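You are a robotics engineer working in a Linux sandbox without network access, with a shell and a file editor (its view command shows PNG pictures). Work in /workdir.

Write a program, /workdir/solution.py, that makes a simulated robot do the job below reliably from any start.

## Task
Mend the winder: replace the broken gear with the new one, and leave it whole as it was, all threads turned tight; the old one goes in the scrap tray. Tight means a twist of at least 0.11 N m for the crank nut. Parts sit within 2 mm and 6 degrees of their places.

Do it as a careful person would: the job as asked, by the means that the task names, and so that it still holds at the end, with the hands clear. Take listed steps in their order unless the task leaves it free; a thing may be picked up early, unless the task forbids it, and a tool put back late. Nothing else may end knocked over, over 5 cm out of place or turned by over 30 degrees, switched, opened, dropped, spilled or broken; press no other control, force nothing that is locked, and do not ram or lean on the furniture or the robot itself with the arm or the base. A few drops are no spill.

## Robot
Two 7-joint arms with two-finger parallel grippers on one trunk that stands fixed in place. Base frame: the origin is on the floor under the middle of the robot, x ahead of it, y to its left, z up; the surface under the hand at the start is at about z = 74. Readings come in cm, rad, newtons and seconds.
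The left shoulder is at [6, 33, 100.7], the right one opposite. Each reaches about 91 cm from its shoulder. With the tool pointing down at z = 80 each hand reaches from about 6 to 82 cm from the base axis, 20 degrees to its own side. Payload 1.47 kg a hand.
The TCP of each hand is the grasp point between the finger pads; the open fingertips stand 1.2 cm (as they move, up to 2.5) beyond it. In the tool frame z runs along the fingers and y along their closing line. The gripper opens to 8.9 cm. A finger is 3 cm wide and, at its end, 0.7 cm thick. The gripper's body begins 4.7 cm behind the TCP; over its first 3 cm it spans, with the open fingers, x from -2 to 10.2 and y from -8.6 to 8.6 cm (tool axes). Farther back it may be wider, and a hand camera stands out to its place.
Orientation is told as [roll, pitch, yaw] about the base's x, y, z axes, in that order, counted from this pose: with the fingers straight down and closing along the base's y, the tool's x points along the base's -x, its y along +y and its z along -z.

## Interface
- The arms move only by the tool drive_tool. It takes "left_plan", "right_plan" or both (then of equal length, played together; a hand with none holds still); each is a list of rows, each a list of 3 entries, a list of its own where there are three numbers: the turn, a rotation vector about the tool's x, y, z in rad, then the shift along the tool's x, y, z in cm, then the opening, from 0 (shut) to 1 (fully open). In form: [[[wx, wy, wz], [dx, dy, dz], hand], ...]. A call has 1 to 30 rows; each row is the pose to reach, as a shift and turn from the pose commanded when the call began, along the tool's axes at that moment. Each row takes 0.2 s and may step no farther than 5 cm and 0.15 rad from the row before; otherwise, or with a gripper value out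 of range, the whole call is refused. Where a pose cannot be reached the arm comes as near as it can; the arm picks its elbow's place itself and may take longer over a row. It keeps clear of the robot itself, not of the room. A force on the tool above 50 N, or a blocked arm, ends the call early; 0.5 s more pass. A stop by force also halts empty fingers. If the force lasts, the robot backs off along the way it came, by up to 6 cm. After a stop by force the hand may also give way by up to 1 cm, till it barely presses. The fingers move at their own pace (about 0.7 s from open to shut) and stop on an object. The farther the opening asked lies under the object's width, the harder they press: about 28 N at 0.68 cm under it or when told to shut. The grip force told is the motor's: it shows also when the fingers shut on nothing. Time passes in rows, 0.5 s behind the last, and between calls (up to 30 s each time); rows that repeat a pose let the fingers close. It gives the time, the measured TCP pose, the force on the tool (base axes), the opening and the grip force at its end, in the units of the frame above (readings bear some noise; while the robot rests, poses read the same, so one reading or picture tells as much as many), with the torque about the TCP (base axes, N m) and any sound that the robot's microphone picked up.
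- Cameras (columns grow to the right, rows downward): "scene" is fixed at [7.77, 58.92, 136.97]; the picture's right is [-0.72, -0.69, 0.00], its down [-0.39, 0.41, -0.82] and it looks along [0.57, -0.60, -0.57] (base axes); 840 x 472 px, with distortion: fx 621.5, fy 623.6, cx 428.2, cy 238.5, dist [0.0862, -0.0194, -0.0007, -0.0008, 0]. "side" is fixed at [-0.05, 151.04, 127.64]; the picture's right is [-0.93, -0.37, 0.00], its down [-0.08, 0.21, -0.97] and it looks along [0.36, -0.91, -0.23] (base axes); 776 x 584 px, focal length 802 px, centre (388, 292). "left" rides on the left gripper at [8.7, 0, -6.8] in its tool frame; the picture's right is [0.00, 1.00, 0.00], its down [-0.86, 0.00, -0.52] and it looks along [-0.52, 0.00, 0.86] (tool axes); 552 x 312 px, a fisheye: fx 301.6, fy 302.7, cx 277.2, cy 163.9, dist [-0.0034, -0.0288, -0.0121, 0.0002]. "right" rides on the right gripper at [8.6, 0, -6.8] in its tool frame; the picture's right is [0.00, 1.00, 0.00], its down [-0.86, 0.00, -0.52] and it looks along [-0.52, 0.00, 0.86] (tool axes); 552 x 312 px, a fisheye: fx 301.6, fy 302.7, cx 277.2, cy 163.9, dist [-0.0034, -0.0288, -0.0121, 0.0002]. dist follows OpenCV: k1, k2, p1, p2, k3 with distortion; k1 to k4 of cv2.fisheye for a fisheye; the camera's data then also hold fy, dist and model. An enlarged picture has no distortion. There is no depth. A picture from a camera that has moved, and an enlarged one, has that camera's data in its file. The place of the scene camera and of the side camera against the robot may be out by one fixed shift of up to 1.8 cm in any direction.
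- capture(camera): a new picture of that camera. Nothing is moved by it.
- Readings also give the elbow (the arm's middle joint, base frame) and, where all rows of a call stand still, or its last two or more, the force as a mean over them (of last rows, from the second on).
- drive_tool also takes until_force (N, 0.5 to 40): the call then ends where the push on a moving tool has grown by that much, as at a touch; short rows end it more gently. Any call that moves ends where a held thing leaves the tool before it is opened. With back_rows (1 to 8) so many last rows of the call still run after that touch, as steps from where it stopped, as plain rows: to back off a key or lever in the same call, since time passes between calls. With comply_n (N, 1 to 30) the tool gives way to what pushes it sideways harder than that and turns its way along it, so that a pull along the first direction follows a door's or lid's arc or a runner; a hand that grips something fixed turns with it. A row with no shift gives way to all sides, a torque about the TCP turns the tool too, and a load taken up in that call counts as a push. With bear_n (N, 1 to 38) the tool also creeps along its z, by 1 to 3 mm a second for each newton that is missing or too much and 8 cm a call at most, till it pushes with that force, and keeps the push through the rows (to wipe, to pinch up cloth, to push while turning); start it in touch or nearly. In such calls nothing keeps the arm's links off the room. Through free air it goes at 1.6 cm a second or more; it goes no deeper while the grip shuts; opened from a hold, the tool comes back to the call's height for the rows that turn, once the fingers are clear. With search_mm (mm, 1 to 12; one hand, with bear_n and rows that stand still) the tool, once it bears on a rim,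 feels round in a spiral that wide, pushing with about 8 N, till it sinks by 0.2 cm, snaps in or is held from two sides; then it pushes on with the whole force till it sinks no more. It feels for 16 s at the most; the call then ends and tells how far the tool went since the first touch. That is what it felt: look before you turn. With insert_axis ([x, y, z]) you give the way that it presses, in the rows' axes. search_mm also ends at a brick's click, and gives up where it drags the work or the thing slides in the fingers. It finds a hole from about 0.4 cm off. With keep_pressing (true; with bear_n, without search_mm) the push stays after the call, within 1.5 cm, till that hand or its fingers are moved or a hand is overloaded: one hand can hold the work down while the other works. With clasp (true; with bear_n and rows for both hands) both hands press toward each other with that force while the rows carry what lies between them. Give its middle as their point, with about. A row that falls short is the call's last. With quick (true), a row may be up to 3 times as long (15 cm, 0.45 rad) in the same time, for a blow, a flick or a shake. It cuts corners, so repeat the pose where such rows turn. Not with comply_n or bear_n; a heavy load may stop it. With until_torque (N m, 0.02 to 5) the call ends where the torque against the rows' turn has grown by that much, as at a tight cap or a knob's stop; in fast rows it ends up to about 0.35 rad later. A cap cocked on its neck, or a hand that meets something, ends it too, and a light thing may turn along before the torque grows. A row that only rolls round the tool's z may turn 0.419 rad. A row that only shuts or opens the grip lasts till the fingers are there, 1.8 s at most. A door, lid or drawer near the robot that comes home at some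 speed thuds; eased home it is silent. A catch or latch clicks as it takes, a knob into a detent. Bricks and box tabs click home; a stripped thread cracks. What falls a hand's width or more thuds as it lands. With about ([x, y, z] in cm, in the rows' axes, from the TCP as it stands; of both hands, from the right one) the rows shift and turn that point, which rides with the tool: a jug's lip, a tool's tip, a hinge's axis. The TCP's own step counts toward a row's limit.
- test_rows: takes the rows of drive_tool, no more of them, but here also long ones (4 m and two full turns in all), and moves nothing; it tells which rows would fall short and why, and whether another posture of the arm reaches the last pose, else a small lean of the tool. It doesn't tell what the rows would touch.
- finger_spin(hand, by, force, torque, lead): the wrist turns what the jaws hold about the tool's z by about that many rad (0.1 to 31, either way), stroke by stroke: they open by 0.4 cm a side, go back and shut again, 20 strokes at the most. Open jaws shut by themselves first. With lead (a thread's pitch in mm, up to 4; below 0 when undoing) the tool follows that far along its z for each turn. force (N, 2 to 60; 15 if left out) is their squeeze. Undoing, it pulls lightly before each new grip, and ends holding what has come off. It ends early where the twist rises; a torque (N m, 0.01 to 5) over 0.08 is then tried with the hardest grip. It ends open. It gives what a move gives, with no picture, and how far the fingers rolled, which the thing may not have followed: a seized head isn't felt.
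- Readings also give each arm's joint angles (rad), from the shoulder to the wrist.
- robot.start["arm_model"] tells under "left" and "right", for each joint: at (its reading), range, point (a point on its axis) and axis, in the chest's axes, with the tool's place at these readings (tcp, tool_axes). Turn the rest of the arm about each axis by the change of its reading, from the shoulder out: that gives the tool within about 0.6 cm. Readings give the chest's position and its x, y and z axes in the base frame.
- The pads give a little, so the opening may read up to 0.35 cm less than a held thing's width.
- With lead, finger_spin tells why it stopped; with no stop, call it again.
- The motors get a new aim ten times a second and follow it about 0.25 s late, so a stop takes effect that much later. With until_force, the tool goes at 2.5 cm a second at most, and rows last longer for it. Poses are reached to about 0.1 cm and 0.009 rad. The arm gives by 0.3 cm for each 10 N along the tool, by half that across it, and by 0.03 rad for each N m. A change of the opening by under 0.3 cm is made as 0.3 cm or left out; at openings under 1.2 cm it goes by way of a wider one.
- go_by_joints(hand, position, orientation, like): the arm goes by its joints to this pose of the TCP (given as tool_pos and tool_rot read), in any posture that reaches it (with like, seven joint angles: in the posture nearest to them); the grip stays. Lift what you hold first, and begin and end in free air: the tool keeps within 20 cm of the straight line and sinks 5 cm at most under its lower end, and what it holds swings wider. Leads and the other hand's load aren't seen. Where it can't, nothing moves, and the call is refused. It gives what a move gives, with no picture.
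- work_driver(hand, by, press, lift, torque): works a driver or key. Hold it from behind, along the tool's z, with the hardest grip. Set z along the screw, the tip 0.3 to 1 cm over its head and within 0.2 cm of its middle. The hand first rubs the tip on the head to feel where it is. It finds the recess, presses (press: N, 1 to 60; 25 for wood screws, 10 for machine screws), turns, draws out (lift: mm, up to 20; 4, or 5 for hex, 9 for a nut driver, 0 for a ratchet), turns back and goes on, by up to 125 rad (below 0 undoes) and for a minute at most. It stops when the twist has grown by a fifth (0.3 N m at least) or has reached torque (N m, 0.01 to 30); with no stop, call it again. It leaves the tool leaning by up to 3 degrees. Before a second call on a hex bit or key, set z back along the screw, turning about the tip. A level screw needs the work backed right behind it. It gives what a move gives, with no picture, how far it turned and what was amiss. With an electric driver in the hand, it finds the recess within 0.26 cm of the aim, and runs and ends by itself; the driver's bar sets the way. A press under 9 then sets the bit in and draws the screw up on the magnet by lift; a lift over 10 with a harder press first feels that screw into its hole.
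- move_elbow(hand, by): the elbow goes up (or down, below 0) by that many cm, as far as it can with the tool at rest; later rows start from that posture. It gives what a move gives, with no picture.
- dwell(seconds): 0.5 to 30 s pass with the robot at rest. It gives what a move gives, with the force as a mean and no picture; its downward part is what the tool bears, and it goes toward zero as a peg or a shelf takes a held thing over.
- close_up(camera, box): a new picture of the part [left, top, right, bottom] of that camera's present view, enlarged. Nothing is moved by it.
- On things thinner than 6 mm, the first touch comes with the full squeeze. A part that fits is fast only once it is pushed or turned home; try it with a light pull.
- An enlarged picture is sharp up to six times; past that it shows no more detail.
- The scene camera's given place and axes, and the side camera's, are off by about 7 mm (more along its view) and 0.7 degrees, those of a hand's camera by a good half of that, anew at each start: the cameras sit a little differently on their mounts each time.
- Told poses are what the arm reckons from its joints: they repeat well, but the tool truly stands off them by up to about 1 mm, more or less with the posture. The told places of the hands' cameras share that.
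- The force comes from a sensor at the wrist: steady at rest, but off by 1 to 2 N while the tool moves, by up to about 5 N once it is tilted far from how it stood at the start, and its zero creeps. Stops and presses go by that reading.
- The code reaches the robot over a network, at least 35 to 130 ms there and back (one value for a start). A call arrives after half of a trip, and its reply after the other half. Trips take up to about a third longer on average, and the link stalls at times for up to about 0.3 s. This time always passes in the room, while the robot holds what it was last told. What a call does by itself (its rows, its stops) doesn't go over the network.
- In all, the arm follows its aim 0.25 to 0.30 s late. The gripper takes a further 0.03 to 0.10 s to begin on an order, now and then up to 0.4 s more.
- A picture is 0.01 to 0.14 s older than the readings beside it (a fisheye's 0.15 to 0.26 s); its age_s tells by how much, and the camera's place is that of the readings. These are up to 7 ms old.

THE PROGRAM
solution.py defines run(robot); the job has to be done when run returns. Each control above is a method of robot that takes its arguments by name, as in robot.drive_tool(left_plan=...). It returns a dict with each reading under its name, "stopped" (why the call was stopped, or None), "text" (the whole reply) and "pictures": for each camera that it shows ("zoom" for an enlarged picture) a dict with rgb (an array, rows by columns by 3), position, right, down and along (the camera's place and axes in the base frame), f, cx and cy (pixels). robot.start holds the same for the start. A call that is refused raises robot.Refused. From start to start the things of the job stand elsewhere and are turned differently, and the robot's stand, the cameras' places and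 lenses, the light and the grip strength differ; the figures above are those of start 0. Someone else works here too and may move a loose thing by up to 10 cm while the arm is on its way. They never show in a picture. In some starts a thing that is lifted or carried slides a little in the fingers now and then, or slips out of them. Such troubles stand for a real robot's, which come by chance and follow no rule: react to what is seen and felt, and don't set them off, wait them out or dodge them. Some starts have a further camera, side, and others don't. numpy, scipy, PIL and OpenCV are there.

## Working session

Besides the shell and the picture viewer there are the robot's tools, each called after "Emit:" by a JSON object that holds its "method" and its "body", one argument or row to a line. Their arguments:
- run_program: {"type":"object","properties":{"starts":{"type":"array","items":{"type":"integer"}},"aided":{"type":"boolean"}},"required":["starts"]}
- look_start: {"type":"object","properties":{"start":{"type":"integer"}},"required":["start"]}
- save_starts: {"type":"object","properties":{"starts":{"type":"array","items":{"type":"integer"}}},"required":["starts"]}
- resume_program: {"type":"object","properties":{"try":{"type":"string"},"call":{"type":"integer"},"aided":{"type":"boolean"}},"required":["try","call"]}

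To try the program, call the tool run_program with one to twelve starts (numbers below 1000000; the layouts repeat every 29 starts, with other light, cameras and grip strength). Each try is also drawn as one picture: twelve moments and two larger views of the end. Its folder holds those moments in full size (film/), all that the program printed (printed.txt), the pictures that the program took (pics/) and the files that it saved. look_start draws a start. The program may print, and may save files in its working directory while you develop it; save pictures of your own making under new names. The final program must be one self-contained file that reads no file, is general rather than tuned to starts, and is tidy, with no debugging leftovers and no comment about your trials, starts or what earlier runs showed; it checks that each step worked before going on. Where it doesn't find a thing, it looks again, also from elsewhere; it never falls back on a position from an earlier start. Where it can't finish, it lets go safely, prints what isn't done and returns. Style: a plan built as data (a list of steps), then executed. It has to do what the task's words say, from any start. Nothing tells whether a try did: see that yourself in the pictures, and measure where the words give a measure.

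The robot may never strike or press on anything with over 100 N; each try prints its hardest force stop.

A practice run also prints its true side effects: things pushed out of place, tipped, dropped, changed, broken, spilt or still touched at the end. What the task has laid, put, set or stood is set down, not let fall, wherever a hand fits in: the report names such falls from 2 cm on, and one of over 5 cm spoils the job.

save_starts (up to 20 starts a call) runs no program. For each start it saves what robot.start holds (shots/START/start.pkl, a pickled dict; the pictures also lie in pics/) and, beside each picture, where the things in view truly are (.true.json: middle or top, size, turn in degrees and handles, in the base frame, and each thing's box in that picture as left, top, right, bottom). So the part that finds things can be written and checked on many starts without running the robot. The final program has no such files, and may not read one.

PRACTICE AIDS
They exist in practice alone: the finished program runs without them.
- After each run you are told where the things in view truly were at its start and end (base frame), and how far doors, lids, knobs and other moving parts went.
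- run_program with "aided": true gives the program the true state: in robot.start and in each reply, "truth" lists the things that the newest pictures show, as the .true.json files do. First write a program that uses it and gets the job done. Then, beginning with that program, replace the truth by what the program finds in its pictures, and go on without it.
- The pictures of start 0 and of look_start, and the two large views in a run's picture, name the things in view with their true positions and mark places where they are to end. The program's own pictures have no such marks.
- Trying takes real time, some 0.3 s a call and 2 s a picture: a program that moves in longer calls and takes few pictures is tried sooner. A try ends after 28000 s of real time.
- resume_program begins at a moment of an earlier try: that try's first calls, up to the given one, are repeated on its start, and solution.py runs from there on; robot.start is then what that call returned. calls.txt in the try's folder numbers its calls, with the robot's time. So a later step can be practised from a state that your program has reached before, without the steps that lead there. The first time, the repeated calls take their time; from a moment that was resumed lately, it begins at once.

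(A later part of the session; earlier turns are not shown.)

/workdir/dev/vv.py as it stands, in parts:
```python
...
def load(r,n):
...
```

```bash
cd /workdir; sed -n 1,345p src/f_job.py
```

```text
# ------------------------------------------------------------------ looking

NEAR, FAR = 17.5, 30.0


class Lookout:
    """Moves the hands about over the bench, and finds things with their cameras."""

    def __init__(self, robot):
        self.hands = [Hand(robot, "left"), Hand(robot, "right")]
        self.bench = Bench()
        self.active = None

    def withdraw(self, hand):
        side = math.copysign(12, hand.shoulder[1])
        poses = [placed(*(hand.shoulder + (38, side, -3)), yaw) @ DOWN for yaw in np.arange(0, TURN, TURN / 12)]
        goal = min(filter(hand.reaches, poses), key=lambda pose: abs(hand.yaw_to(pose)))
        if distance(hand.aim, goal) > 2:
            hand.follow(self.bench.terrain(hand.held).route(hand, goal))

    def travel(self, hand, goal):
        """Takes the hand to goal over everything, once the other hand is out of the way."""
        if self.active is not hand:
            self.withdraw(self.hands[hand is self.hands[0]])
            self.active = hand
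        terrain = self.bench.terrain(hand.held)
        if hand.cramped and not hand.held:
            hand.follow(terrain.route(hand, hand.drawn_in(terrain.above(hand.aim, hand.hull(), gap=12))))
            with contextlib.suppress(hand.robot.Refused):
                hand.repose()
        hand.follow(terrain.route(hand, goal) + [goal])

    def viewpoint(self, point, span, earlier=(), hands=None, pitch=0.0):
        """The handiest hand and pose to see a point from that far, and from another side than earlier."""
        terrain, options = self.bench.terrain(), []
        for hand in hands or self.hands:
            outwards = unit(np.cross(point - hand.shoulder, UP))
            for lean in (0, 0.3, 0.55):
                for yaw in yaw_and_lean(hand.aim)[0] + np.arange(0, TURN, TURN / 24):
                    tool = pose_of(rotation(outwards * lean)) @ placed(yaw=yaw) @ leaning(pitch)
                    camera = tool @ hand.camera
                    tool[:3, 3] = point - camera[:3, 2] * span - camera[:3, 3]
                    alike = sum(max(0, 0.6 - np.linalg.norm(unit(point - view.eye) - camera[:3, 2])) for view in earlier)
                    options.append((5 * lean + 0.4 * abs(hand.yaw_to(tool)) + 20 * alike
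                                    + 2 * (hand is not (self.active or self.hands[0])), hand, tool))
        for _, hand, tool in sorted(options, key=lambda option: option[0]):
            clear = terrain.above(tool, hand.hull(), gap=2.0)
            if distance(clear, tool) < 4 and hand.reaches(clear):
                return hand, clear
        raise Trouble("no hand can look there")

    def face(self, point, span, earlier=(), hands=None, pitch=0.0):
        """Brings a hand's camera before a point, as nearly as the arm can; gives that hand."""
        hand, tool = self.viewpoint(point, span, earlier, hands, pitch)
        with contextlib.suppress(OutOfReach):
            self.travel(hand, tool)
        return hand

    def look_at(self, body, earlier=(), hands=None, pitch=0.0):
        corners = body.edges(body.middle() + 30 * UP)[0]
        span = NEAR + 0.35 * np.ptp(corners, axis=0).max() + 12 * abs(pitch)
        return self.face(body.middle(), span, earlier, hands, pitch).picture(corners)

    def calibrate(self, hand, part):
        """Finds how the camera sits on the hand: only at its true place do all sides show the part alike."""
        hand.open_to(WIDEST)
        views, copies = [], []
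        for pitch in (0, 0, 0, 0.35):
            views.append(self.look_at(part, views, [hand], pitch))
            copies.append(self.best_fit(part, views[-1:], True))
            if copies[-1].score > 0.4:
                part.move_to(copies[-1].pose)
        good = [(view, copy) for view, copy in zip(views, copies) if copy.score > 0.4]
        if len(good) < 3:
            return False
        rows = np.vstack([np.hstack([np.eye(3), -view.told[:3, :3]]) for view, _ in good] + [0.1 * np.eye(6)[3:]])
        places = np.concatenate([copy.pose[:3, 3] for _, copy in good] + [np.zeros(3)])
        place, shift = np.linalg.lstsq(rows, places, rcond=None)[0].reshape(2, 3)
        hand.mount[:] = placed(*shift)
        start = pose_of(part.pose[:3, :3], place)
        best = part.attempt(start, LOOSE) if part.grip else part.attempt(levelled(start), LEVEL)
        fit(best, views, self.bench.others(part), mount=hand.mount)
        rest = self.bench.resting(part, best.pose)
        if distance(rest, best.pose) < 0.45 and tilt_of(best.pose) < 0.04:
            hand.mount[:3, 3] += twist(rest, best.pose)[:3] @ views[0].told[:3, :3]
            best = fit(part.attempt(rest, RESTING), views, self.bench.others(part), mount=hand.mount)
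        hand.calibrated = best.score > 0.45
        if hand.calibrated:
            part.move_to(best.pose)
        else:
            hand.mount[:] = np.eye(4)
        return hand.calibrated

    def best_fit(self, part, views, thorough):
        """A copy of the part that fits the pictures best, at or (if thorough) near its present pose."""
        others = self.bench.others(part)

        def fitted(poses, sigma, reach=0.35):
            return best_of(fit(part.attempt(pose, sigma), views, others, reach) for pose in poses)

        starts = [part.pose] + [pose for _, pose in (search(part, views, 2.5, part.period, 3) if thorough else [])]
        if part.grip and self.bench.off_seat(part)[0] < 2 and tilt_of(part.pose) < 0.35:
            seat = self.bench.base.pose @ part.seat
            starts.append(seat @ placed(yaw=yaw_of(inverse(seat) @ part.pose)))
        best = fitted(starts, LOOSE, 0.35 if part.teeth else 0.9)
        if part.teeth and thorough:
            best = fitted([best.pose @ placed(yaw=k * TURN / part.teeth) for k in range(part.teeth // 4)], LOOSE)
        rest = self.bench.resting(part, best.pose)
        if distance(rest, best.pose) < 1.2 and tilt_of(best.pose) < 0.35:
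            flat = fitted([rest], RESTING)
            alike = np.linalg.norm(twist(flat.pose, best.pose) * (1, 1, 1, 7, 7, 7)) < 0.4
            best = flat if flat.score > best.score - (0.15 if alike else 0.05) else best
        return best

    def inspect(self, part):
        """Looks closely at where the part should be; True if it is there."""
        views = [self.look_at(part)]
        best = self.best_fit(part, views, False)
        if not self.active.calibrated:
            if best.score < 0.35:
                return False
            part.move_to(best.pose)
            return self.calibrate(self.active, part)
        if best.score < 0.55 or tilt_of(best.pose) > 0.02:
            views.append(self.look_at(part, views, [self.active]))
            best = self.best_fit(part, views, True)
        if best.score > 0.45:
            part.move_to(best.pose)
        return best.score > 0.45

    def rough_poses(self, part, view, centre, span):
        """Poses in any attitude within span of centre that suit the picture's hues and edges, the best first."""
        bench, found = self.bench, []
        terrain, table, ticks = bench.terrain(part), bench.board.pose[2, 3], np.arange(-span, span + 0.1, 0.5)
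        for lift, attitude in itertools.product((0, 2, 4) if part.grip else (0,), part.attitudes):
            guess = Body(BLURRED_GEAR if part.teeth else part.shape, attitude)
            guess.move_to(placed(*(centre - guess.middle())[:2], table + 0.8 + lift - guess.corners()[:, 2].min()) @ attitude)
            middle, size = guess.middle(), np.ptp(guess.corners(), axis=0).max()
            grid = middle + np.dstack([*np.meshgrid(ticks, ticks), np.zeros((len(ticks),) * 2)])
            likely = ((view.share(part.hue, grid[:, :, None] + at_height(circle(0.2 * size, corners=12), 0)) > 0.3)
                      & (terrain.height(grid, size / 2) > table + lift - 0.5) & bench.on_table(grid))
            if likely.any():
                low, high = grid[likely].min(axis=0), grid[likely].max(axis=0)
                guess.move_to(placed(*((low + high) / 2 - middle)) @ guess.pose)
                period = TURN if tilt_of(attitude) % math.pi else 0 if part.teeth else part.period
                found += search(guess, [view], (high - low).max() / 2 + 0.5, period, 2,
                                lambda cells: view.sample(likely.astype(np.float32), (cells - grid[0, 0, :2]) / 0.5) > 0, 1.8)
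        seat = raised(bench.base.pose @ part.seat, 0.3)
        if part.grip and np.abs(seat[:2, 3] - centre[:2]).max() < span + 4:
            found.append((1, placed(*seat[:3, 3], yaw_of(part.pose))))
        return [pose for merit, pose in sorted(found, key=lambda entry: -entry[0])[:60] if merit > 0.2]

    def sightings(self, part, views, centre, span):
        """Copies of the part that fit the pictures in any attitude within span of centre, the best first."""
        bench, others = self.bench, self.bench.others(part)

        def plausible(pose):
            cores = apply(pose, part.shape.cores)
            shown = [(view, cores[view.shows(cores, others)]) for view in views]
            return bench.has_room(part, pose) and min([view.share(part.hue, p) for view, p in shown if len(p) > 5] or [0]) > 0.3

        def fitted(pose, views):
            if not part.teeth:
                return fit(part.attempt(pose, TUMBLED), views, others, 0.6)
            pose = fit(Body(BLURRED_GEAR, pose, (*TUMBLED[:5], 1e-4), pose[:3, :3]), views, others, 0.6).pose
            return best_of(fit(part.attempt(pose @ placed(yaw=k * TURN / part.teeth / 3), TUMBLED), views, others) for k in range(3))

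        copies = [fitted(pose, [view]) for view in views
                  for pose in itertools.islice(filter(plausible, self.rough_poses(part, view, centre, span)), 14)]
        if len(views) > 1:
            copies = [fit(part.attempt(copy.pose, TUMBLED), views, others, 0.9) for copy in copies if copy.score > 0.35]
        return sorted((copy for copy in copies if plausible(copy.pose)), key=lambda copy: -copy.evidence)

    def look_over(self, point, span, width, earlier=(), hands=None):
        """A picture of a square of that width about a point."""
        hand = self.face(point, span, earlier, hands)
        hand.open_to(WIDEST)
        return hand.picture(point + at_height(square(width), 0))

    def examine(self, part):
        """Looks at the part from two sides to see how it lies; True if it is there."""
        if not part.grip:
            part.move_to(self.bench.resting(part, part.pose))
            return self.inspect(part)
        if not (self.active.calibrated or self.calibrate(self.active, part)):
            return False
        views, middle, size = [], part.middle(), min(np.ptp(part.corners(), axis=0).max(), 10)
        for _ in range(2):
            views.append(self.look_over(middle, NEAR + 1 + 0.6 * size, 4 + 1.5 * size, views, [self.active]))
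        copies = self.sightings(part, views, middle, 2 + 0.4 * size)
        if not copies or copies[0].score < 0.42:
            return False
        part.move_to(copies[0].pose)
        part.move_to(self.best_fit(part, views, bool(part.teeth)).pose)
        return True

    def hunt(self, part, hints=()):
        """Looks for the part where it was last, at the hints, then tile by tile over the table, and all that twice."""
        last, board = part.pose.copy(), self.bench.board.pose
        here = np.append(part.middle()[:2], board[2, 3] + 2)
        tiles = apply(board, [(x, y, 2) for x in range(-36, 37, 18) for y in (8, -10, -28)])
        seen = collections.defaultdict(list)
        for tile in 2 * [here, here, *hints, *sorted(tiles, key=lambda tile: np.linalg.norm(tile - here))]:
            part.found, views, tried = False, seen[tuple(tile)], []
            with contextlib.suppress(Trouble):
                views.append(self.look_over(tile, FAR - 2, 22, views[-2:]))
                for copy in self.sightings(part, views[-1:], tile, 10):
                    if copy.score > 0.38 and copy.evidence > 25 and len(tried) < 2 and all(np.linalg.norm(copy.middle() - place) > 4 for place in tried):
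                        tried.append(copy.middle())
                        part.move_to(copy.pose)
                        part.found = True
                        if self.examine(part):
                            return
        part.move_to(last)
        raise Failure(f"the {part.name} is nowhere to be seen")

    def locate(self, part):
        """Finds the part: where it was, or else anywhere on the table."""
        if not (part.found and self.inspect(part)):
            self.hunt(part)
        part.sure = True

    def survey(self):
        """Finds the board, the winder, the tray and the new gear."""
        bench, board = self.bench, self.bench.board
        views = [hand.first_view for hand in self.hands]
        for centre in [(58, 15, TABLE), (58, -15, TABLE), None]:
            pose = search(board, views, 28, TURN / 2, 1)[0][1]
            found = board.trial(pose @ placed(yaw=TURN / 2 * (pose[0, 1] < 0)), board.sigma)
            fit(found, views, reach=1.5)
            if found.score > 0.15:
                break
            if centre is None:
                raise Failure("the board is nowhere to be seen")
            views.append(self.face(np.array(centre), FAR + 8).picture())
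        board.move_to(found.pose)
        for part in (bench.base, bench.tray):
            part.move_to(raised(board.pose, 0.8))
            part.move_to(bench.resting(part, search(part, views, 35, part.period, 1, bench.on_table)[0][1]))
            part.found = True
        self.locate(bench.base)
        board.move_to(placed(*board.pose[:2, 3], bench.base.pose[2, 3] - 0.8, yaw_of(board.pose)))
        self.locate(bench.tray)
        gear, taken = bench.parts["new gear"], bench.terrain()
        guesses = search(Body(BLURRED_GEAR, raised(board.pose, 0.8)), views, 40, 0, 4, lambda grid: (
            bench.on_table(grid) & (taken.height(grid, 2.0) < board.pose[2, 3] + 1)))
        gear.move_to(guesses[0][1])
        self.hunt(gear, [pose[:3, 3] + UP for _, pose in guesses[1:]])
        gear.sure = True


# ------------------------------------------------------------------ mending

ATTEMPTS = 12
SQUEEZE = 0.75  # cm that the opening is asked under a part's width
TIGHT = 0.2  # N m
SLACK = 0.08  # rad that the cone turns before the crank follows


class Mender(Lookout):
    """Takes parts off the winder and puts them on."""

    tight = False

    def admits(self, hand, tool, part, terrain, fingers=True):
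        """Whether the hand can stand at that pose with its fingers spread about the part."""
        return (hand.reaches(tool) and hand.reaches(raised(tool, 4))
                and terrain.clearance(apply(tool, palm_shape(part.spread).cloud), 0.8) > 0.5
                and (not fingers or terrain.clearance(apply(tool, finger_shape(part.spread).cloud), 0) > -0.05))

    def choose_grasp(self, part, goals):
        """The hand and grasp to take the part with, and the goal (if any) that it then reaches."""
        terrain, options = self.bench.terrain(part), []
        loose = part not in self.bench.base.riders
        for grasps in (part.grasps(), part.pinch_grasps()):
            for grasp, hand in itertools.product(grasps, self.hands):
                tool = part.pose @ grasp.pose
                if self.admits(hand, tool, part, terrain, loose):
                    cost = 10 * grasp.drawback + 0.2 * abs(hand.yaw_to(tool)) + 1.5 * (hand is not self.active)
                    options.append((cost + 20, hand, grasp, None))
                    for rank, goal in enumerate(goals if grasp.drawback < 0.3 else []):
                        if self.admits(hand, goal @ grasp.pose, part, terrain, False):
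                            turn = abs(hand.wrist(goal @ grasp.pose) - hand.wrist(tool))
                            options.append((cost + 0.5 * turn + 0.5 * min(rank, 1), hand, grasp, goal))
            if options:
                return min(options, key=lambda option: option[0])[1:]
        raise Trouble(f"no hand can get at the {part.name}")

    def approach(self, hand, part, grasp):
        """Brings the spread fingers down about the part, after a last look from just above it."""
        bench = self.bench
        if not hand.calibrated and not self.calibrate(hand, bench.base if part in bench.base.riders else part):
            raise Trouble(f"the {hand.name} camera does not show the {part.name}")
        hand.open_to(part.spread)
        terrain = bench.terrain()
        self.travel(hand, terrain.above(backed(part.pose @ grasp.pose, 4.5), hand.hull(), gap=0.3))
        target = bench.base if part in bench.base.riders else part
        best = self.best_fit(target, [hand.picture(target.corners())], False)
        if best.score < (0.25 if distance(best.pose, target.pose) < 0.4 else 0.45):
            target.sure = False
            raise Trouble(f"the {target.name} is not where it was")
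        if tilt_of(target.pose) < 0.1 or distance(best.pose, target.pose) > 1:
            target.move_to(best.pose)
        tool = part.pose @ grasp.pose
        hand.glide(backed(tool, 3.5))
        if not hand.glide(tool, 0.35, until_force=5) and distance(hand.pose, tool) > 0.25:
            raise Trouble(f"the fingers met something above the {part.name}")

    def take(self, hand, part, grasp):
        self.approach(hand, part, grasp)
        hand.open_to(grasp.width - SQUEEZE)
        if abs(hand.opening - grasp.width) > 0.35:
            raise Trouble(f"the fingers did not close on the {part.name}")
        hand.hold(part, inverse(grasp.pose))
        self.lift(hand, part)

    def lift(self, hand, part):
        """Draws the held part straight up, clear of its guides."""
        bench = self.bench
        over = math.hypot(*(part.pose - bench.base.pose @ part.seat)[:2, 3]) < 1
        rise = bench.base.pose[2, 3] + part.entry + 0.8 - part.pose[2, 3] if over else 1.0
        bench.unmount(part)
        start = hand.aim
        if not hand.glide(raised(start, max(rise, 0.3)), 0.4, until_force=9):
            hand.glide(start, 0.2)
            self.release(hand, part)
            bench.base.sure = False
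            raise Trouble(f"the {part.name} is stuck")

    def see_held(self, hand, *landmarks):
        """Finds how the part lies in the fingers, and in the same picture where the landmarks are."""
        part = hand.held
        view = hand.picture(np.vstack([body.corners() for body in (part, *landmarks)]))
        others = self.bench.others(part)
        best, tips = None, hand.pose @ placed(z=tip_length(hand.opening) - 0.5)
        for pitch, slide in [(0, 0), (0, 0.4), (0.15, 0), (-0.15, 0), (0.3, 0.2), (-0.3, 0.2), (0.5, 0.2), (-0.5, 0.2)]:
            pose = tips @ pose_of(rotation([0, pitch, 0]), (0, 0, slide)) @ inverse(tips) @ part.pose
            for sigma in (SHIFTED_IN_HAND, TIPPED_IN_HAND):
                copy = fit(part.attempt(pose, sigma, hand.pose[:3, :3]), [view], others)
                best = copy if best is None or copy.score > best.score + 0.06 else best
            if best.score > 0.55:
                break
        if best.score > 0.35:
```

```bash
cd /workdir; sed -n 345,700p src/f_job.py; cat dev/debug.py
```

```text
        if best.score > 0.35:
            part.move_to(best.pose)
            hand.grasp = inverse(hand.pose) @ part.pose
        for landmark in landmarks:
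            copy = self.best_fit(landmark, [view], False)
            if copy.score < 0.4:
                landmark.sure = False
                raise Trouble(f"the {landmark.name} is not where it was")
            landmark.move_to(copy.pose)

    def release(self, hand, part):
        """Opens the fingers and draws them back from the part."""
        part.sure = False
        hand.let_go(part.spread)
        with contextlib.suppress(OutOfReach):
            hand.follow(between(hand.aim, backed(hand.aim, 1.0), 0.5) + [raised(backed(hand.aim, 1.0), z) for z in (1, 2, 3.5)])

    def lay(self, hand, goal, *landmarks):
        """Sets the held part down at goal, which may ride on a landmark."""
        part = hand.held
        terrain = self.bench.terrain(part)
        self.travel(hand, terrain.above(raised(goal, 1.5) @ inverse(hand.grasp), hand.hull()))
        before = [landmark.pose for landmark in landmarks]
        self.see_held(hand, *landmarks)
        for landmark, pose in zip(landmarks, before):
            goal = landmark.pose @ inverse(pose) @ goal
        if not self.admits(hand, goal @ inverse(hand.grasp), part, terrain, False):
            goal = pose_of(part.pose[:3, :3], goal[:3, 3])
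        hand.glide(raised(goal, part.pose[2, 3] - goal[2, 3]) @ inverse(hand.grasp))
        if hand.glide(raised(goal, 0.7) @ inverse(hand.grasp), 0.4, until_force=4):
            if hand.glide(raised(goal, -0.5) @ inverse(hand.grasp), 0.12, until_force=2.5):
                raise Trouble(f"nothing bears the {part.name} there")
        if part.pose[2, 3] > goal[2, 3] + 0.7:
            raise Trouble(f"something is in the way of the {part.name}")
        self.release(hand, part)

    def park(self, hand):
        """Lays the held part on a free spot from which a hand that reaches the winder can take it."""
        part, bench = hand.held, self.bench
        terrain = bench.terrain(part)
        upright = [grasp.pose for grasp in part.grasps() if not grasp.drawback]
        fitters = [other for other in self.hands
                   if any(other.reaches(raised(seat, 6) @ grasp) for seat in bench.seats(part) for grasp in upright)]
        for spot in bench.spots(part):
            for turn in np.arange(0, TURN, TURN / 4) if part.period != TURN else [0]:
                goal = spot @ placed(yaw=turn)
                if (self.admits(hand, goal @ inverse(hand.grasp), part, terrain)
                        and any(self.admits(other, goal @ grasp, part, terrain) for other in fitters or [hand] for grasp in upright)):
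                    return self.lay(hand, goal)
        raise Trouble(f"there is no room for the {part.name}")

    def line_up(self, hand):
        """Holds the part just above its guides; gives its seat."""
        part, bench = hand.held, self.bench
        clear = part.entry - part.seat[2, 3] + 0.8
        seats = [seat for seat in bench.seats(part) if hand.reaches(seat @ inverse(hand.grasp))]
        if not seats:
            raise Trouble(f"the {part.name} lies badly in the fingers")
        seat = min(seats, key=lambda seat: abs(hand.yaw_to(seat @ inverse(hand.grasp))))
        self.travel(hand, raised(seat, clear) @ inverse(hand.grasp))
        for _ in range(3):
            self.see_held(hand, bench.base)
            seat = min(bench.seats(part), key=lambda other: abs(yaw_of(inverse(seat) @ other)))
            error = inverse(raised(seat, clear)) @ part.pose
            if np.linalg.norm(error[:3, 3]) < 0.25 and np.linalg.norm(rotation_vector(error[:3, :3])) < 0.03:
                break
            hand.glide(raised(seat, clear) @ inverse(hand.grasp), 0.5)
            hand.drive([hand.aim])
        hand.glide(raised(seat, clear - 0.5) @ inverse(hand.grasp), 0.2, until_force=3)
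        return seat

    def insert(self, hand):
        """Slides the held part down its guides onto its seat. The turn of a round part's socket is found by trying."""
        part = hand.held
        for _ in range(3):
            self.line_up(hand)
            for by_feel in (False, True, True):
                if by_feel:
                    hand.feel_in()
                hand.glide(raised(hand.aim, -0.5 - self.bench.off_seat(part)[1]), 0.15, until_force=3)
                if self.bench.off_seat(part)[1] < 0.45:
                    return self.release(hand, part)
            self.lift(hand, part)
            if not part.period:
                hand.grasp = hand.grasp @ placed(yaw=TURN / 12)
        raise Trouble(f"the {part.name} does not go home")

    def review(self, part):
        """Makes sure of where the part is, and of whether it sits on the winder."""
        bench = self.bench
        if not bench.base.sure:
            self.locate(bench.base)
        if part.sure:
            return
        bench.unmount(part)
        if part.found and part.grip and bench.off_seat(part)[0] < 2:
            views = [self.look_at(bench.base)]
            views.append(self.look_at(bench.base, views, [self.active]))
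            base, best = self.best_fit(bench.base, views, False), self.best_fit(part, views, False)
            if min(base.score, best.score) > 0.45:
                bench.base.move_to(base.pose)
                part.move_to(best.pose)
                part.sure = True
        if not part.sure:
            self.locate(part)
        if bench.is_seated(part):
            bench.mount(part)

    def tipping(self, hand, grasp, part):
        """The ways to hold a toppled part over the ground at z = 0 so that it comes to rest, at best upright."""
        hull, now = hand.hull(part.spread), tilt_of(part.pose)
        side = np.clip(now, TURN / 4, 1.85) if now < 2.2 else TURN / 4
        for lean in np.arange(-0.5, 1.25, 0.1):
            pose = leaning(lean) @ inverse(grasp.pose)
            tilt, foot = tilt_of(pose), apply(pose, part.shape.cloud)[:, 2].min()
            drop = max(0, foot + 0.1 - apply(leaning(lean), hull)[:, 2].min())
            rocking = min(tilt, abs(tilt - side), math.pi - tilt)
            if rocking < 0.3 and drop < 0.9:
                yield (20 * round(tilt / side) + 6 * rocking + 2 * drop + 0.5 * lean ** 2,
                       placed(*-part.trial(pose).middle()[:2], drop - foot) @ pose)

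    def landing(self, hand, grasp, part, pose, spots, terrain):
        """Where to lay the part in that attitude: leaning outwards, and so that it can be tipped on from there."""
        for spot, turn in itertools.product(spots, (0, 0.4, -0.4, 2.4, -2.4)):
            middle = part.trial(spot).middle()
            x, y, _ = hand.shoulder - middle
            goal = placed(*middle[:2], spot[2, 3], math.atan2(y, x) + turn) @ pose
            tool, (x, y, z) = goal @ grasp.pose, goal[:3, 2]
            onward = backed(placed(*middle[:2], spot[2, 3] + 0.8, math.atan2(-y, -x)) @ leaning(-0.4), 2.5)
            if ((abs(turn) < 1 or tool[2, 2] < -0.8) and terrain.clearance(apply(goal, part.shape.cloud), 2.0) > -0.05
                    and self.admits(hand, tool, part, terrain)
                    and (z > 0.9 or (distance(goal, part.pose) > 6 and self.admits(hand, onward, part, terrain)))):
                return goal

    def stand_up(self, part):
        """Tips a toppled part upright on a free spot, or at least onto its side, from where it then can be."""
        terrain, options = self.bench.terrain(part), []
        for grasp, hand in itertools.product(part.pinch_grasps(), self.hands):
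            if self.admits(hand, part.pose @ grasp.pose, part, terrain):
                options += [(grasp.drawback + cost + (hand is not self.active), hand, grasp, pose)
                            for cost, pose in self.tipping(hand, grasp, part)]
        spots = list(itertools.islice(self.bench.spots(part), 0, 300, 3))
        for _, hand, grasp, pose in sorted(options, key=lambda option: option[0]):
            goal = self.landing(hand, grasp, part, pose, spots, terrain)
            if goal is not None:
                self.take(hand, part, grasp)
                self.lay(hand, goal)
                part.found = False
                return
        raise Trouble(f"no hand can stand the {part.name} up")

    def is_aside(self, part):
        terrain = self.bench.terrain(part)
        return terrain.height(apply(part.pose, part.shape.cloud), 0.4).max() < self.bench.board.pose[2, 3] + 0.9

    def pick(self, part, goals):
        hand, grasp, goal = self.choose_grasp(part, goals)
        self.take(hand, part, grasp)
        return hand, goal

    def take_off(self, part):
        if self.is_aside(part):
            return True
        self.park(self.pick(part, [])[0])

    def scrap(self, part):
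        bench = self.bench
        if not bench.tray.sure:
            self.locate(bench.tray)
        if bench.in_tray(part) and tilt_of(part.pose) < 0.06 and distance(part.pose, bench.resting(part, part.pose)) < 0.5:
            return True
        middle = bench.tray.pose[:3, 3] + 0.4 * UP
        hand, goal = self.pick(part, [placed(*middle, yaw_of(part.pose) + k * TURN / 8) for k in range(8)])
        self.park(hand) if goal is None else self.lay(hand, goal, bench.tray)

    def put_on(self, part):
        if part in self.bench.base.riders:
            return True
        hand, goal = self.pick(part, self.bench.seats(part))
        self.park(hand) if goal is None else self.insert(hand)

    def recentre(self, hand, nut):
        """Sets the open fingers level about the nut's axis, at their present height."""
        axis = self.bench.base.pose @ nut.seat
        hand.glide(placed(*axis[:2, 3], hand.pose[2, 3], yaw_and_lean(hand.aim)[0]) @ DOWN)

    def on_stud(self, nut):
        sideways, upwards, tilt = self.bench.off_seat(nut)
        return sideways < 0.3 and upwards < 0.85 and tilt < 0.2

    def straddle(self, nut):
        """Brings a hand's spread fingers about the nut on its stud; gives that hand."""
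        hand, grasp, _ = self.choose_grasp(nut, [])
        self.approach(hand, nut, grasp)
        self.recentre(hand, nut)
        return hand

    def unscrew(self, nut):
        if not self.on_stud(nut):
            return self.take_off(nut)
        hand = self.straddle(nut)
        grasp = inverse(hand.pose) @ nut.pose
        for _ in range(8):
            if "come off" in hand.spin(by=-2 * TURN, force=25, lead=-1.0)[0]:
                break
            self.recentre(hand, nut)
        else:
            raise Trouble("the nut does not come off")
        hand.width = nut.grip.width - SQUEEZE
        hand.hold(nut, grasp)
        self.lift(hand, nut)
        self.park(hand)

    def start_thread(self, hand, nut):
        """Sets the held nut on the stud's tip, with the tool's axis along the stud."""
        hand.glide(self.line_up(hand) @ inverse(hand.grasp), 0.12, until_force=2.5)
        if not self.on_stud(nut):
            hand.feel_in()
        hand.held = None
        if math.hypot(*hand.grasp[:2, 3]) > 0.2 or hand.grasp[2, 2] > -0.997:
            hand.open_to(nut.spread)
            self.recentre(hand, nut)

    def screw(self, nut):
        if nut in self.bench.base.riders and self.tight:
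            return True
        if self.on_stud(nut):
            hand = self.straddle(nut)
        else:
            hand, goal = self.pick(nut, self.bench.seats(nut))
            if goal is None:
                return self.park(hand)
            self.start_thread(hand, nut)
        nut.sure = False
        for _ in range(7):
            stop, rolled = hand.spin(by=2 * TURN, force=25, lead=1.0, torque=TIGHT)
            if hand.opening < nut.grip.width - 0.5:
                nut.found = False
                raise Trouble("the nut is gone from between the fingers")
            self.tight = "torque asked for" in stop and abs(rolled) < 0.6
            if self.tight:
                break
            self.recentre(hand, nut)
        nut.move_to(self.bench.seats(nut)[0])
        self.release(hand, nut)

    def study_wheels(self, _):
        """Finds how the two small wheels stand, which the new gear and the cone have to meet."""
        bench = self.bench
        views = [self.look_at(bench.base)]
        bench.base.move_to(self.best_fit(bench.base, views, False).pose)
        for wheel in (bench.parts["idler"], bench.parts["pinion"]):
            copies = [wheel.attempt(wheel.pose @ placed(yaw=turn), (0.03, 0.03, 0.01, 0.001, 0.001, 0.2))
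                      for turn in np.arange(0, wheel.period, 0.13)]
            for copy in copies:
                fit(copy, views, bench.others(wheel), 0.15)
            wheel.move_to(best_of(copies).pose)
        return True

    def turn_back(self, crank):
        """Turns the wheels by the cone till the crank points the way it did."""
        bench, parts = self.bench, self.bench.parts
        cone, crank.sure = parts["cone"], False
        self.carry_out(Mender.put_on, "cone")
        self.review(crank)
        error = yaw_of(inverse(bench.base.pose) @ crank.pose)
        if abs(error) < 0.06:
            return True
        ratio = parts["new gear"].teeth / parts["pinion"].teeth
        turn = placed(yaw=np.clip(error * ratio + math.copysign(SLACK, error), -1, 1))
        hand, grasp, _ = self.choose_grasp(cone, [cone.pose @ inverse(turn)])
        self.approach(hand, cone, grasp)
        hand.open_to(grasp.width - SQUEEZE)
        hand.glide(cone.pose @ inverse(turn) @ inverse(cone.pose) @ hand.aim)
        crank.move_to(crank.pose @ placed(yaw=-yaw_of(turn) / ratio))
        self.release(hand, cone)

    def set_down(self, hand):
        """Lowers the held part onto whatever is under it, and lets it go."""
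        part = hand.held
        hand.glide(raised(hand.aim, self.bench.board.pose[2, 3] - 0.5 - part.corners()[:, 2].min()), 0.2, until_force=3)
        self.release(hand, part)
        part.found = False

    def recover(self, part):
        """Brings the working hand back to being empty and clear of the part."""
        hand, part.sure = self.active, False
        if part.toppled and not hand.held:
            part.found = False
        with contextlib.suppress(Trouble):
            if hand.held:
                self.lift(hand, hand.held)
                self.park(hand)
        with contextlib.suppress(Trouble):
            if hand.held:
                self.set_down(hand)
        with contextlib.suppress(Trouble):
            hand.let_go(max(hand.width, part.spread))
            hand.glide(hand.drawn_in(self.bench.terrain().above(hand.aim, hand.hull(), least=0 if part.found else 6)), 1.0)

    def carry_out(self, action, name):
        """Repeats a step's action till a look shows that it is done."""
        part = self.bench.parts[name]
        for _ in range(ATTEMPTS):
            try:
                self.review(part)
                if part.toppled:
                    self.stand_up(part)
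                elif action(self, part):
                    return
            except Trouble as trouble:
                print(f"{trouble}; looking again")
                self.recover(part)
        raise Failure(f"no attempt with the {name} worked")

    def finish(self):
        """Leaves the hands empty and away from the work."""
        for hand in self.hands:
            with contextlib.suppress(Trouble):
                if hand.held:
                    self.set_down(hand)
            with contextlib.suppress(Trouble):
                self.withdraw(hand)


PLAN = [
    ("take the cone off", Mender.take_off, "cone"),
    ("unscrew the crank nut", Mender.unscrew, "nut"),
    ("take the crank off", Mender.take_off, "crank"),
    ("take the guard off", Mender.take_off, "guard"),
    ("lay the broken gear in the scrap tray", Mender.scrap, "broken gear"),
    ("see how the small wheels stand", Mender.study_wheels, "winder"),
    ("put the new gear on", Mender.put_on, "new gear"),
    ("put the guard on", Mender.put_on, "guard"),
    ("put the crank on", Mender.put_on, "crank"),
    ("screw the crank nut tight", Mender.screw, "nut"),
    ("put the cone on", Mender.put_on, "cone"),
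    ("see that the crank points as it did", Mender.turn_back, "crank"),
]


def run(robot):
    mender, done = Mender(robot), 0
    try:
        mender.survey()
        for _, action, name in PLAN:
            mender.carry_out(action, name)
            done += 1
    except (Failure, Trouble, robot.Refused) as reason:
        print(f"Stopped: {reason}. Not done: {', '.join(text for text, _, _ in PLAN[done:])}.")
    mender.finish()


# ================= debugging wrapper (not part of the final program)
import time as _time, pickle as _pickle, traceback as _tb, os as _os, sys as _sys
np.set_printoptions(precision=2, suppress=True, linewidth=200)
_D = dict(log=None, n=0, calls=0, truth={}, t=0, depth=0, t0=_time.time(), mender=None)
_NAMES = {"winder": "winder base", "nut": "crank nut", "cone": "winding cone", "crank": "winder crank", "guard": "gear guard", "pinion": "spindle pinion", "idler": "idler gear"}
def _log(*a):
    if _D["log"] is None: _D["log"] = open("log.txt", "w")
    print(f"[{_D['calls']:3d} {_D['t']:5.0f}]" + " " * _D["depth"], *a, file=_D["log"], flush=True)
def _desc(T): return f"[{T[0,3]:.2f} {T[1,3]:.2f} {T[2,3]:.2f}] y{math.degrees(yaw_of(T)):.1f} t{math.degrees(tilt_of(T)):.1f}"
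def _versus(part, pose):
    t = _D["truth"].get(_NAMES.get(part.name, part.name))
    if not t: return ""
    c = Body(part.shape).corners(); mid = (c.min(0) + c.max(0)) / 2
    mid = {"winder": (-4.9, 0, 5.3), "new gear": (0, 0, 1.64), "broken gear": (0, 0, 1.64), "scrap tray": (0, 0, 1.0)}.get(part.name, mid)
    dy = math.degrees(wrapped(yaw_of(pose) - math.radians(t["yaw"]), part.period or TURN / 4))
    return f" | err {apply(pose, mid) - t['centre']} dyaw {dy:.1f} tilt {t['tilt']}"
class _Robot:
    def __init__(s, r): s.r, s.start, s.Refused = r, r.start, r.Refused; s.take(r.start)
    def take(s, r):
        _D["t"] = r.get("t", _D["t"])
        for t in r.get("truth") or []:
            if "centre" in t: _D["truth"][t["name"]] = t
    def __getattr__(s, name):
        def call(**k):
            _D["calls"] += 1
            try: r = getattr(s.r, name)(**k)
            except s.Refused as e: _log("REFUSED", name, e); raise
            s.take(r); _D["last"] = r
            if name not in ("capture", "close_up"):
                h = k.get("hand") or ("right" if "right_plan" in k else "left"); plan = k.get(h + "_plan")
                opts = {a: b for a, b in k.items() if not a.endswith("_plan") and a != "hand"}
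                extra = [l for l in r["text"].split("\n") if not l.startswith(("left", "right", "chest", "t:", "stopped"))]
                _log(f". {h[0]} {name[:5]} {len(plan) if plan else ''} {opts or ''} ->", r[h + "_tool_pos"], r[h + "_tool_rot"], "F", r[h + "_ft_force"], "T", r[h + "_torque"], "o", r[h + "_opening"], "J", [round(r[h + "_joint angles"][i], 1) for i in range(7)], (r["stopped"] or "").replace("stopped in ", "").replace(f" ({h} hand)", "").replace("the force on the tool ", "F ")[:150], " ".join(extra)[:200])
            return r
        return call
def _trace(cls, name):
    f = getattr(cls, name)
    def g(self, *a, **k):
        _D["mender"] = self
        if name == "carry_out":
            _pickle.dump(dict(step=[i for i, s in enumerate(PLAN) if s[1] is a[0] and s[2] == a[1]][0], board=self.bench.board.pose.tolist(),
                parts={n: (q.pose.tolist(), q.found, q.sure, q in self.bench.base.riders) for n, q in self.bench.parts.items()},
                hands=[(h.aim.tolist(), h.width, h.mount.tolist(), h.calibrated, h is self.active) for h in self.hands]), open(f"state_{_D['calls']}.pkl", "wb"))
        _log(name, *[getattr(x, "name", x if isinstance(x, str) else "") for x in a]); _D["depth"] += 1
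        try: return f(self, *a, **k)
        except Trouble as e:
            if not getattr(e, "logged", 0): _log("TROUBLE", e); e.logged = 1
            raise
        finally:
            _D["depth"] -= 1
            if name in ("locate", "review", "see_held", "release"):
                p = a[0].held if name == "see_held" else a[-1]
                if p: _log(f"= {p.name} {_desc(p.pose)} seat {np.array(self.bench.off_seat(p))}{_versus(p, p.pose)}")
            if name == "calibrate": _log("= mount", a[0].mount[:3, 3], np.degrees(rotation_vector(a[0].mount[:3, :3])))
    g.__name__ = name; setattr(cls, name, g)
for _c, _ns in ((Lookout, "calibrate inspect locate survey withdraw hunt examine"), (Mender, "choose_grasp approach stand_up set_down lift see_held release lay park line_up insert review recover carry_out")):
    for _n in _ns.split():
        if hasattr(_c, _n): _trace(_c, _n)
def _overlay(v, bodies, others):
    im = v.rgb[..., ::-1].copy()
    for b in bodies:
        P, t = b.edges(v.eye); sh = v.shows(P, others); P, t = P[sh], t[sh]
        if len(P) < 3: continue
        off, g, cl, sc = v.match(P, t, 0.05)
        for q, o, c, s in zip(v.project(P), off, cl, sc):
            cv2.circle(im, (int(q[0] * 8), int(q[1] * 8)), 6, (0, 255, 0) if c > .5 and abs(o) < max(.04, 1.2 / s) else (255, 0, 255), -1, cv2.LINE_AA, 3)
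    return im
_best_fit = Lookout.best_fit
def _bf(self, part, views, *a, **k):
    t0 = _time.process_time(); b = _best_fit(self, part, views, *a, **k); v = views[-1]
    _log(f"fit {part.name} v{[getattr(x, 'n', 0) for x in views]} {a} score {b.score:.2f} n{b.seen:.0f} {'flat' if b.sigma[2] < .05 else 'free'} {_desc(b.pose)}{_versus(part, b.pose)} {_time.process_time() - t0:.1f}s")
    cv2.imwrite(f"o{getattr(v, 'n', 0):03d}_{part.name.replace(' ', '')}.jpg", _overlay(v, [b], self.bench.others(part)))
    return b
Lookout.best_fit = _bf
_sightings = Lookout.sightings
def _sg(self, part, views, *a):
    t0 = _time.process_time(); S = _sightings(self, part, views, *a)
    _log(f"sight {part.name} v{[getattr(x, 'n', 0) for x in views]} {a[0]} {_time.process_time() - t0:.0f}s " + (f"{S[0].score:.2f} {_desc(S[0].pose)}{_versus(part, S[0].pose)} next " + " ".join(f"{s.score:.2f}/t{math.degrees(tilt_of(s.pose)):.0f}" for s in S[1:] if distance(s.pose, S[0].pose) > 0.6 or abs(tilt_of(s.pose) - tilt_of(S[0].pose)) > 0.3)[:40] if S else "nothing"))
    if S: cv2.imwrite(f"o{getattr(views[-1], 'n', 0):03d}_sight.jpg", _overlay(views[-1], S[:1], self.bench.others(part)))
    return S
Lookout.sightings = _sg
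_fit = fit
def fit(b, views, others=(), *a, **k):
    r = _fit(b, views, others, *a, **k); who = _sys._getframe(1).f_code.co_name
    if who not in ("fitted", "<genexpr>", "<listcomp>"):
        _log(f"fit in {who} v{[getattr(x, 'n', 0) for x in views]} score {b.score:.2f} n{b.seen:.0f} {_desc(b.pose)}")
        cv2.imwrite(f"o{getattr(views[-1], 'n', 0):03d}_{who}.jpg", _overlay(views[-1], [b], others))
    return r
_picture = Hand.picture
def _pic(self, *a, **k):
    v = _picture(self, *a, **k); _D["n"] += 1; v.n = _D["n"]
    p = list(_D["last"]["pictures"].values())[0]; m = _D["mender"]
    _pickle.dump(dict(pic={**p, "rgb": cv2.imencode(".png", np.asarray(p["rgb"]))[1]}, told=v.told, mount=self.mount.copy(), tool=self.pose, opening=self.opening, hand=self.name,
                      truth=dict(_D["truth"]), parts={n: (q.pose, q.found, q in m.bench.base.riders) for n, q in m.bench.parts.items()}, board=m.bench.board.pose), open(f"v{v.n:03d}.pkl", "wb"))
    return v
Hand.picture = _pic
_run = run
_STATE = None
def _resumed(robot):
    now = robot.start; st = _STATE["start"]; robot.start = st
    for p in st["pictures"].values(): p["rgb"] = np.zeros((312, 552, 3), np.uint8)
    init = Mender.__init__
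    def new_init(self, r):
        init(self, r); b = self.bench; b.board.pose = np.array(_STATE["board"]); b.base.riders = []
        for n, (pose, found, sure, on) in _STATE["parts"].items():
            q = b.parts[n]; q.pose, q.found, q.sure = np.array(pose), found, sure
            if on: b.base.riders.append(q)
        for h, (aim, width, mount, cal, act) in zip(self.hands, _STATE["hands"]):
            h.aim, h.width, h.mount[:] = np.array(aim), width, np.array(mount)
            if "left_tool_pos" in now: h.readings = now
            else: h.readings = robot.dwell(seconds=0.5)
            h.calibrated = cal
            if act: self.active = h
    Mender.__init__ = new_init; Mender.survey = lambda self: None
    _D["calls"] = _STATE["call"]; _D["n"] = 100
    _STATE["plan"] = list(PLAN); co = Mender.carry_out
    def skip(self, action, name):
        i = [i for i, s in enumerate(PLAN) if s[1] is action and s[2] == name][0]
        if _STATE["step"] <= i <= _STATE["last"]: co(self, action, name)
    Mender.carry_out = skip
    robot.dwell = robot.r.dwell
def run(robot):
    try:
        robot = _Robot(robot)
        if _STATE: _resumed(robot)
        _run(robot)
    except Exception: _log("\n".join(l for l in _tb.format_exc().split("\n") if "^^" not in l and "~~" not in l and " in g" not in l and "try: return" not in l)); print(_tb.format_exc()[-200:])
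    print(f"calls {_D['calls']} pictures {_D['n']} t {_D['t']:.0f} real {_time.time() - _D['t0']:.0f}")
```

Emit:
{"method": "save_starts", "body": {
  "starts": [56,58,59,60,61,62,63,64,65,66,67,68,69,70,71,72,73,74,75,76]
}}

```text
shots/56: start.pkl, pics/000_scene.true.json, pics/000_right.true.json, pics/000_left.true.json, pics/000_side.true.json
shots/58: start.pkl, pics/000_scene.true.json, pics/000_right.true.json, pics/000_left.true.json, pics/000_side.true.json
shots/59: start.pkl, pics/000_scene.true.json, pics/000_right.true.json, pics/000_left.true.json, pics/000_side.true.json
shots/60: start.pkl, pics/000_scene.true.json, pics/000_right.true.json, pics/000_left.true.json, pics/000_side.true.json
shots/61: start.pkl, pics/000_scene.true.json, pics/000_right.true.json, pics/000_left.true.json, pics/000_side.true.json
shots/62: start.pkl, pics/000_scene.true.json, pics/000_right.true.json, pics/000_left.true.json, pics/000_side.true.json
shots/63: start.pkl, pics/000_scene.true.json, pics/000_right.true.json, pics/000_left.true.json, pics/000_side.true.json
shots/64: start.pkl, pics/000_scene.true.json, pics/000_right.true.json, pics/000_left.true.json, pics/000_side.true.json
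shots/65: start.pkl, pics/000_scene.true.json, pics/000_right.true.json, pics/000_left.true.json, pics/000_side.true.json
shots/66: start.pkl, pics/000_scene.true.json, pics/000_right.true.json, pics/000_left.true.json, pics/000_side.true.json
shots/67: start.pkl, pics/000_scene.true.json, pics/000_right.true.json, pics/000_left.true.json, pics/000_side.true.json
shots/68: start.pkl, pics/000_scene.true.json, pics/000_right.true.json, pics/000_left.true.json, pics/000_side.true.json
shots/69: start.pkl, pics/000_scene.true.json, pics/000_right.true.json, pics/000_left.true.json, pics/000_side.true.json
shots/70: start.pkl, pics/000_scene.true.json, pics/000_right.true.json, pics/000_left.true.json, pics/000_side.true.json
shots/71: start.pkl, pics/000_scene.true.json, pics/000_right.true.json, pics/000_left.true.json, pics/000_side.true.json
shots/72: start.pkl, pics/000_scene.true.json, pics/000_right.true.json, pics/000_left.true.json, pics/000_side.true.json
shots/73: start.pkl, pics/000_scene.true.json, pics/000_right.true.json, pics/000_left.true.json, pics/000_side.true.json
shots/74: start.pkl, pics/000_scene.true.json, pics/000_right.true.json, pics/000_left.true.json, pics/000_side.true.json
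shots/75: start.pkl, pics/000_scene.true.json, pics/000_right.true.json, pics/000_left.true.json, pics/000_side.true.json
shots/76: start.pkl, pics/000_scene.true.json, pics/000_right.true.json, pics/000_left.true.json, pics/000_side.true.json
```

Emit:
{"method": "save_starts", "body": {
  "starts": [77,78,79,80,81,82,83,84,85,86,87,88,89,90,91,92,93,94,95,96]
}}

```text
shots/77: start.pkl, pics/000_scene.true.json, pics/000_right.true.json, pics/000_left.true.json, pics/000_side.true.json
shots/78: start.pkl, pics/000_scene.true.json, pics/000_right.true.json, pics/000_left.true.json, pics/000_side.true.json
shots/79: start.pkl, pics/000_scene.true.json, pics/000_right.true.json, pics/000_left.true.json, pics/000_side.true.json
shots/80: start.pkl, pics/000_scene.true.json, pics/000_right.true.json, pics/000_left.true.json, pics/000_side.true.json
shots/81: start.pkl, pics/000_scene.true.json, pics/000_right.true.json, pics/000_left.true.json, pics/000_side.true.json
shots/82: start.pkl, pics/000_scene.true.json, pics/000_right.true.json, pics/000_left.true.json, pics/000_side.true.json
shots/83: start.pkl, pics/000_scene.true.json, pics/000_right.true.json, pics/000_left.true.json, pics/000_side.true.json
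shots/84: start.pkl, pics/000_scene.true.json, pics/000_right.true.json, pics/000_left.true.json, pics/000_side.true.json
shots/85: start.pkl, pics/000_scene.true.json, pics/000_right.true.json, pics/000_left.true.json, pics/000_side.true.json
shots/86: start.pkl, pics/000_scene.true.json, pics/000_right.true.json, pics/000_left.true.json, pics/000_side.true.json
shots/87: start.pkl, pics/000_scene.true.json, pics/000_right.true.json, pics/000_left.true.json, pics/000_side.true.json
shots/88: start.pkl, pics/000_scene.true.json, pics/000_right.true.json, pics/000_left.true.json, pics/000_side.true.json
shots/89: start.pkl, pics/000_scene.true.json, pics/000_right.true.json, pics/000_left.true.json, pics/000_side.true.json
shots/90: start.pkl, pics/000_scene.true.json, pics/000_right.true.json, pics/000_left.true.json, pics/000_side.true.json
shots/91: start.pkl, pics/000_scene.true.json, pics/000_right.true.json, pics/000_left.true.json, pics/000_side.true.json
shots/92: start.pkl, pics/000_scene.true.json, pics/000_right.true.json, pics/000_left.true.json, pics/000_side.true.json
shots/93: start.pkl, pics/000_scene.true.json, pics/000_right.true.json, pics/000_left.true.json, pics/000_side.true.json
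shots/94: start.pkl, pics/000_scene.true.json, pics/000_right.true.json, pics/000_left.true.json, pics/000_side.true.json
shots/95: start.pkl, pics/000_scene.true.json, pics/000_right.true.json, pics/000_left.true.json, pics/000_side.true.json
shots/96: start.pkl, pics/000_scene.true.json, pics/000_right.true.json, pics/000_left.true.json, pics/000_side.true.json
```

```bash
cd /workdir; cat dev/b1.py | head -50; cat dev/ed.py; cat dev/vv.py; cat dev/l.sh dev/s.sh; python -c "
import json;print(json.dumps(json.load(open('shots/0/pics/000_left.true.json')))[:2500])"
```

```text
exec(open('/workdir/dev/vv.py').read().split("if __name__")[0])
cases=[('19',11,'winder'),('19',17,'winder'),('19',8,'scrap tray'),('19',10,'new gear'),('19',13,'cone'),('19',16,'nut'),('19',19,'crank'),('20.2',26,'guard')]
for r,n,nm in cases[int(sys.argv[1])::2]:
    v=load(r,n); b=v.bench; p=b.parts[nm]; O=b.others(p); STRIDE=100
    ref=fit(p.attempt(p.pose,LOOSE),[v],O); out=f'{nm:10s} {ref.score:.2f}'
    R=np.linalg.norm((p.corners()-p.middle()),axis=1).max()
    for S,reach in ((100,.35),(100,1.0),(3,.35),(3,.6),(3,1.0),(5,1.0),(3,1.6)):
        STRIDE=S; rng=np.random.default_rng(0); res=[]; t=time.time()
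        for e in (.3,.7):
            ok=0
            for k in range(10):
                m=p.middle(); T=placed(*m)@pose_of(rotation(unit(rng.normal(size=3))*min(e/R,.4)),unit(rng.normal(size=3))*e)@placed(*-m)@ref.pose
                ok+=fit(p.attempt(T,LOOSE),[v],O,reach).score>ref.score-.07
            res.append(ok)
        out+=f' | S{S} r{reach} {res} {(time.time()-t)/20:.2f}s'
    print(out,flush=True)
def ed(f,*pairs):
    p='/workdir/'+f; s=open(p).read()
    for a,b in zip(pairs[::2],pairs[1::2]):
        assert s.count(a)==1,(s.count(a),a)
        s=s.replace(a,b)
    open(p,'w').write(s)
import pickle,os,sys,glob,json,time
exec(compile(''.join(open(f).read() for f in sorted(glob.glob('/workdir/src/[a-z]_*.py'))),'src','exec'))
np.set_printoptions(precision=2,suppress=True,linewidth=180)
_v=open('/workdir/dev/vis.py').read(); exec(_v[_v.index('def overlay'):_v.index('def winder')])
def rundir(r):
    a=str(r).split('.'); return glob.glob(f'/workdir/runs/{int(a[0]):03d}_'+(f'start{a[1]}' if len(a)>1 else '*'))[0]
def load(r,n):
    d=pickle.load(open(f'{rundir(r)}/v{n:03d}.pkl','rb')); p=dict(d['pic']); p['rgb']=cv2.imdecode(p['rgb'],1)
    v=View(p,d['told'],d['mount'],Body(finger_shape(d['opening']),d['tool'])); v.d=d; v.name=f'{r}/{n}'; v.truth=d['truth']
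    b=Bench(); b.board.pose=d['board']; b.base.riders=[]
    for k,(pose,found,on) in d['parts'].items():
        q=b.parts[k]; q.pose=pose; q.found=found
        if on: b.base.riders.append(q)
    v.bench=b
    return v
def raw(v):
    im=v.rgb[...,::-1].copy(); cv2.putText(im,v.name,(4,16),0,.6,(0,255,255),1); return im
if __name__=='__main__' and sys.argv[0].endswith('vv.py'):
    r=sys.argv[1]; ims=[]
    for a in sys.argv[4:]:
        if a[0]=='o':
            for f in sorted(glob.glob(f'{rundir(r)}/o{int(a[1:]):03d}_*.jpg')):
                im=cv2.imread(f); cv2.putText(im,os.path.basename(f),(4,16),0,.6,(0,255,255),1); ims.append(im)
        else: ims.append(raw(load(r,int(a))))
    sheet(ims,int(sys.argv[2]),int(sys.argv[3]))
#!/bin/bash
# l.sh RUN START : print the log
cat $(ls -d /workdir/runs/$(printf %03d $1)_start$2 /workdir/runs/$(printf %03d $1)_start$2_* 2>/dev/null| head -1)/log.txt
#!/bin/bash
# s.sh RUN START FROM_CALL TO_CALL [WIDTH]: the log between two calls, shortened
dev/l.sh $1 $2 | awk -v a=$3 -v b=$4 '{n=substr($0,2,3)+0} n>=a && n<=b' | sed -E 's/^\[ *([0-9]+) +[0-9]+\] */\1 /; s/ T \[[^]]*\]//; s/; the commanded pose now lies.*//; s/changed by as much as was asked/touch/; s/until_force/uf/; s/ drive / /' | cut -c1-${5:-170}
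{"time_s": 0.0, "things": [{"name": "winder base", "centre": [60.4, 18.5, 80.1], "size": [20.6, 10.8, 10.6], "yaw": -119.0, "tilt": 0, "foot_top_z": [74.8, 85.4], "box": [97, 105, 219, 240]}, {"name": "new gear", "centre": [64.1, -11.7, 76.4], "size": [8.4, 8.4, 3.3], "yaw": -112.0, "tilt": 0, "foot_top_z": [74.8, 78.1], "box": [21, 161, 51, 200]}, {"name": "gear guard", "centre": [59.8, 17.5, 78.8], "size": [17.2, 9.6, 1.8], "yaw": -119.0, "tilt": 0, "foot_top_z": [77.9, 79.7], "box": [92, 119, 205, 205]}, {"name": "winder crank", "centre": [57.0, 12.6, 80.7], "size": [6.2, 2.8, 4.2], "yaw": -119.0, "tilt": 4, "foot_top_z": [78.4, 83.0], "box": [81, 145, 128, 176]}, {"name": "winding cone", "centre": [62.6, 22.5, 83.3], "size": [7.2, 7.2, 9.5], "yaw": -119.0, "tilt": 0, "foot_top_z": [78.6, 88.1], "box": [149, 177, 199, 245]}, {"name": "crank nut", "centre": [57.9, 14.2, 80.9], "size": [2.2, 2.2, 1.4], "yaw": -119.0, "tilt": 0, "foot_top_z": [80.2, 81.6], "box": [105, 164, 121, 181]}, {"name": "broken gear", "centre": [57.9, 14.2, 78.3], "size": [8.4, 8.4, 3.3], "yaw": -119.0, "tilt": 0, "foot_top_z": [76.7, 80.0], "box": [113, 133, 137, 170]}, {"name": "scrap tray", "top": [52.2, -2.5, 75.2], "size": [10.8, 10.4], "yaw": -4.0}, {"name": "scrap tray", "centre": [52.2, -2.5, 75.8], "size": [11.6, 11.2, 2.0], "yaw": -94.0, "tilt": 0, "foot_top_z": [74.8, 76.8], "box": [14, 83, 80, 158]}, {"name": "winder parts board", "centre": [58.9, 18.3, 74.4], "size": [66.0, 24.0, 0.8], "yaw": -94.0, "tilt": 0, "foot_top_z": [74.0, 74.8], "box": [3, 61, 384, 225]}]}
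```

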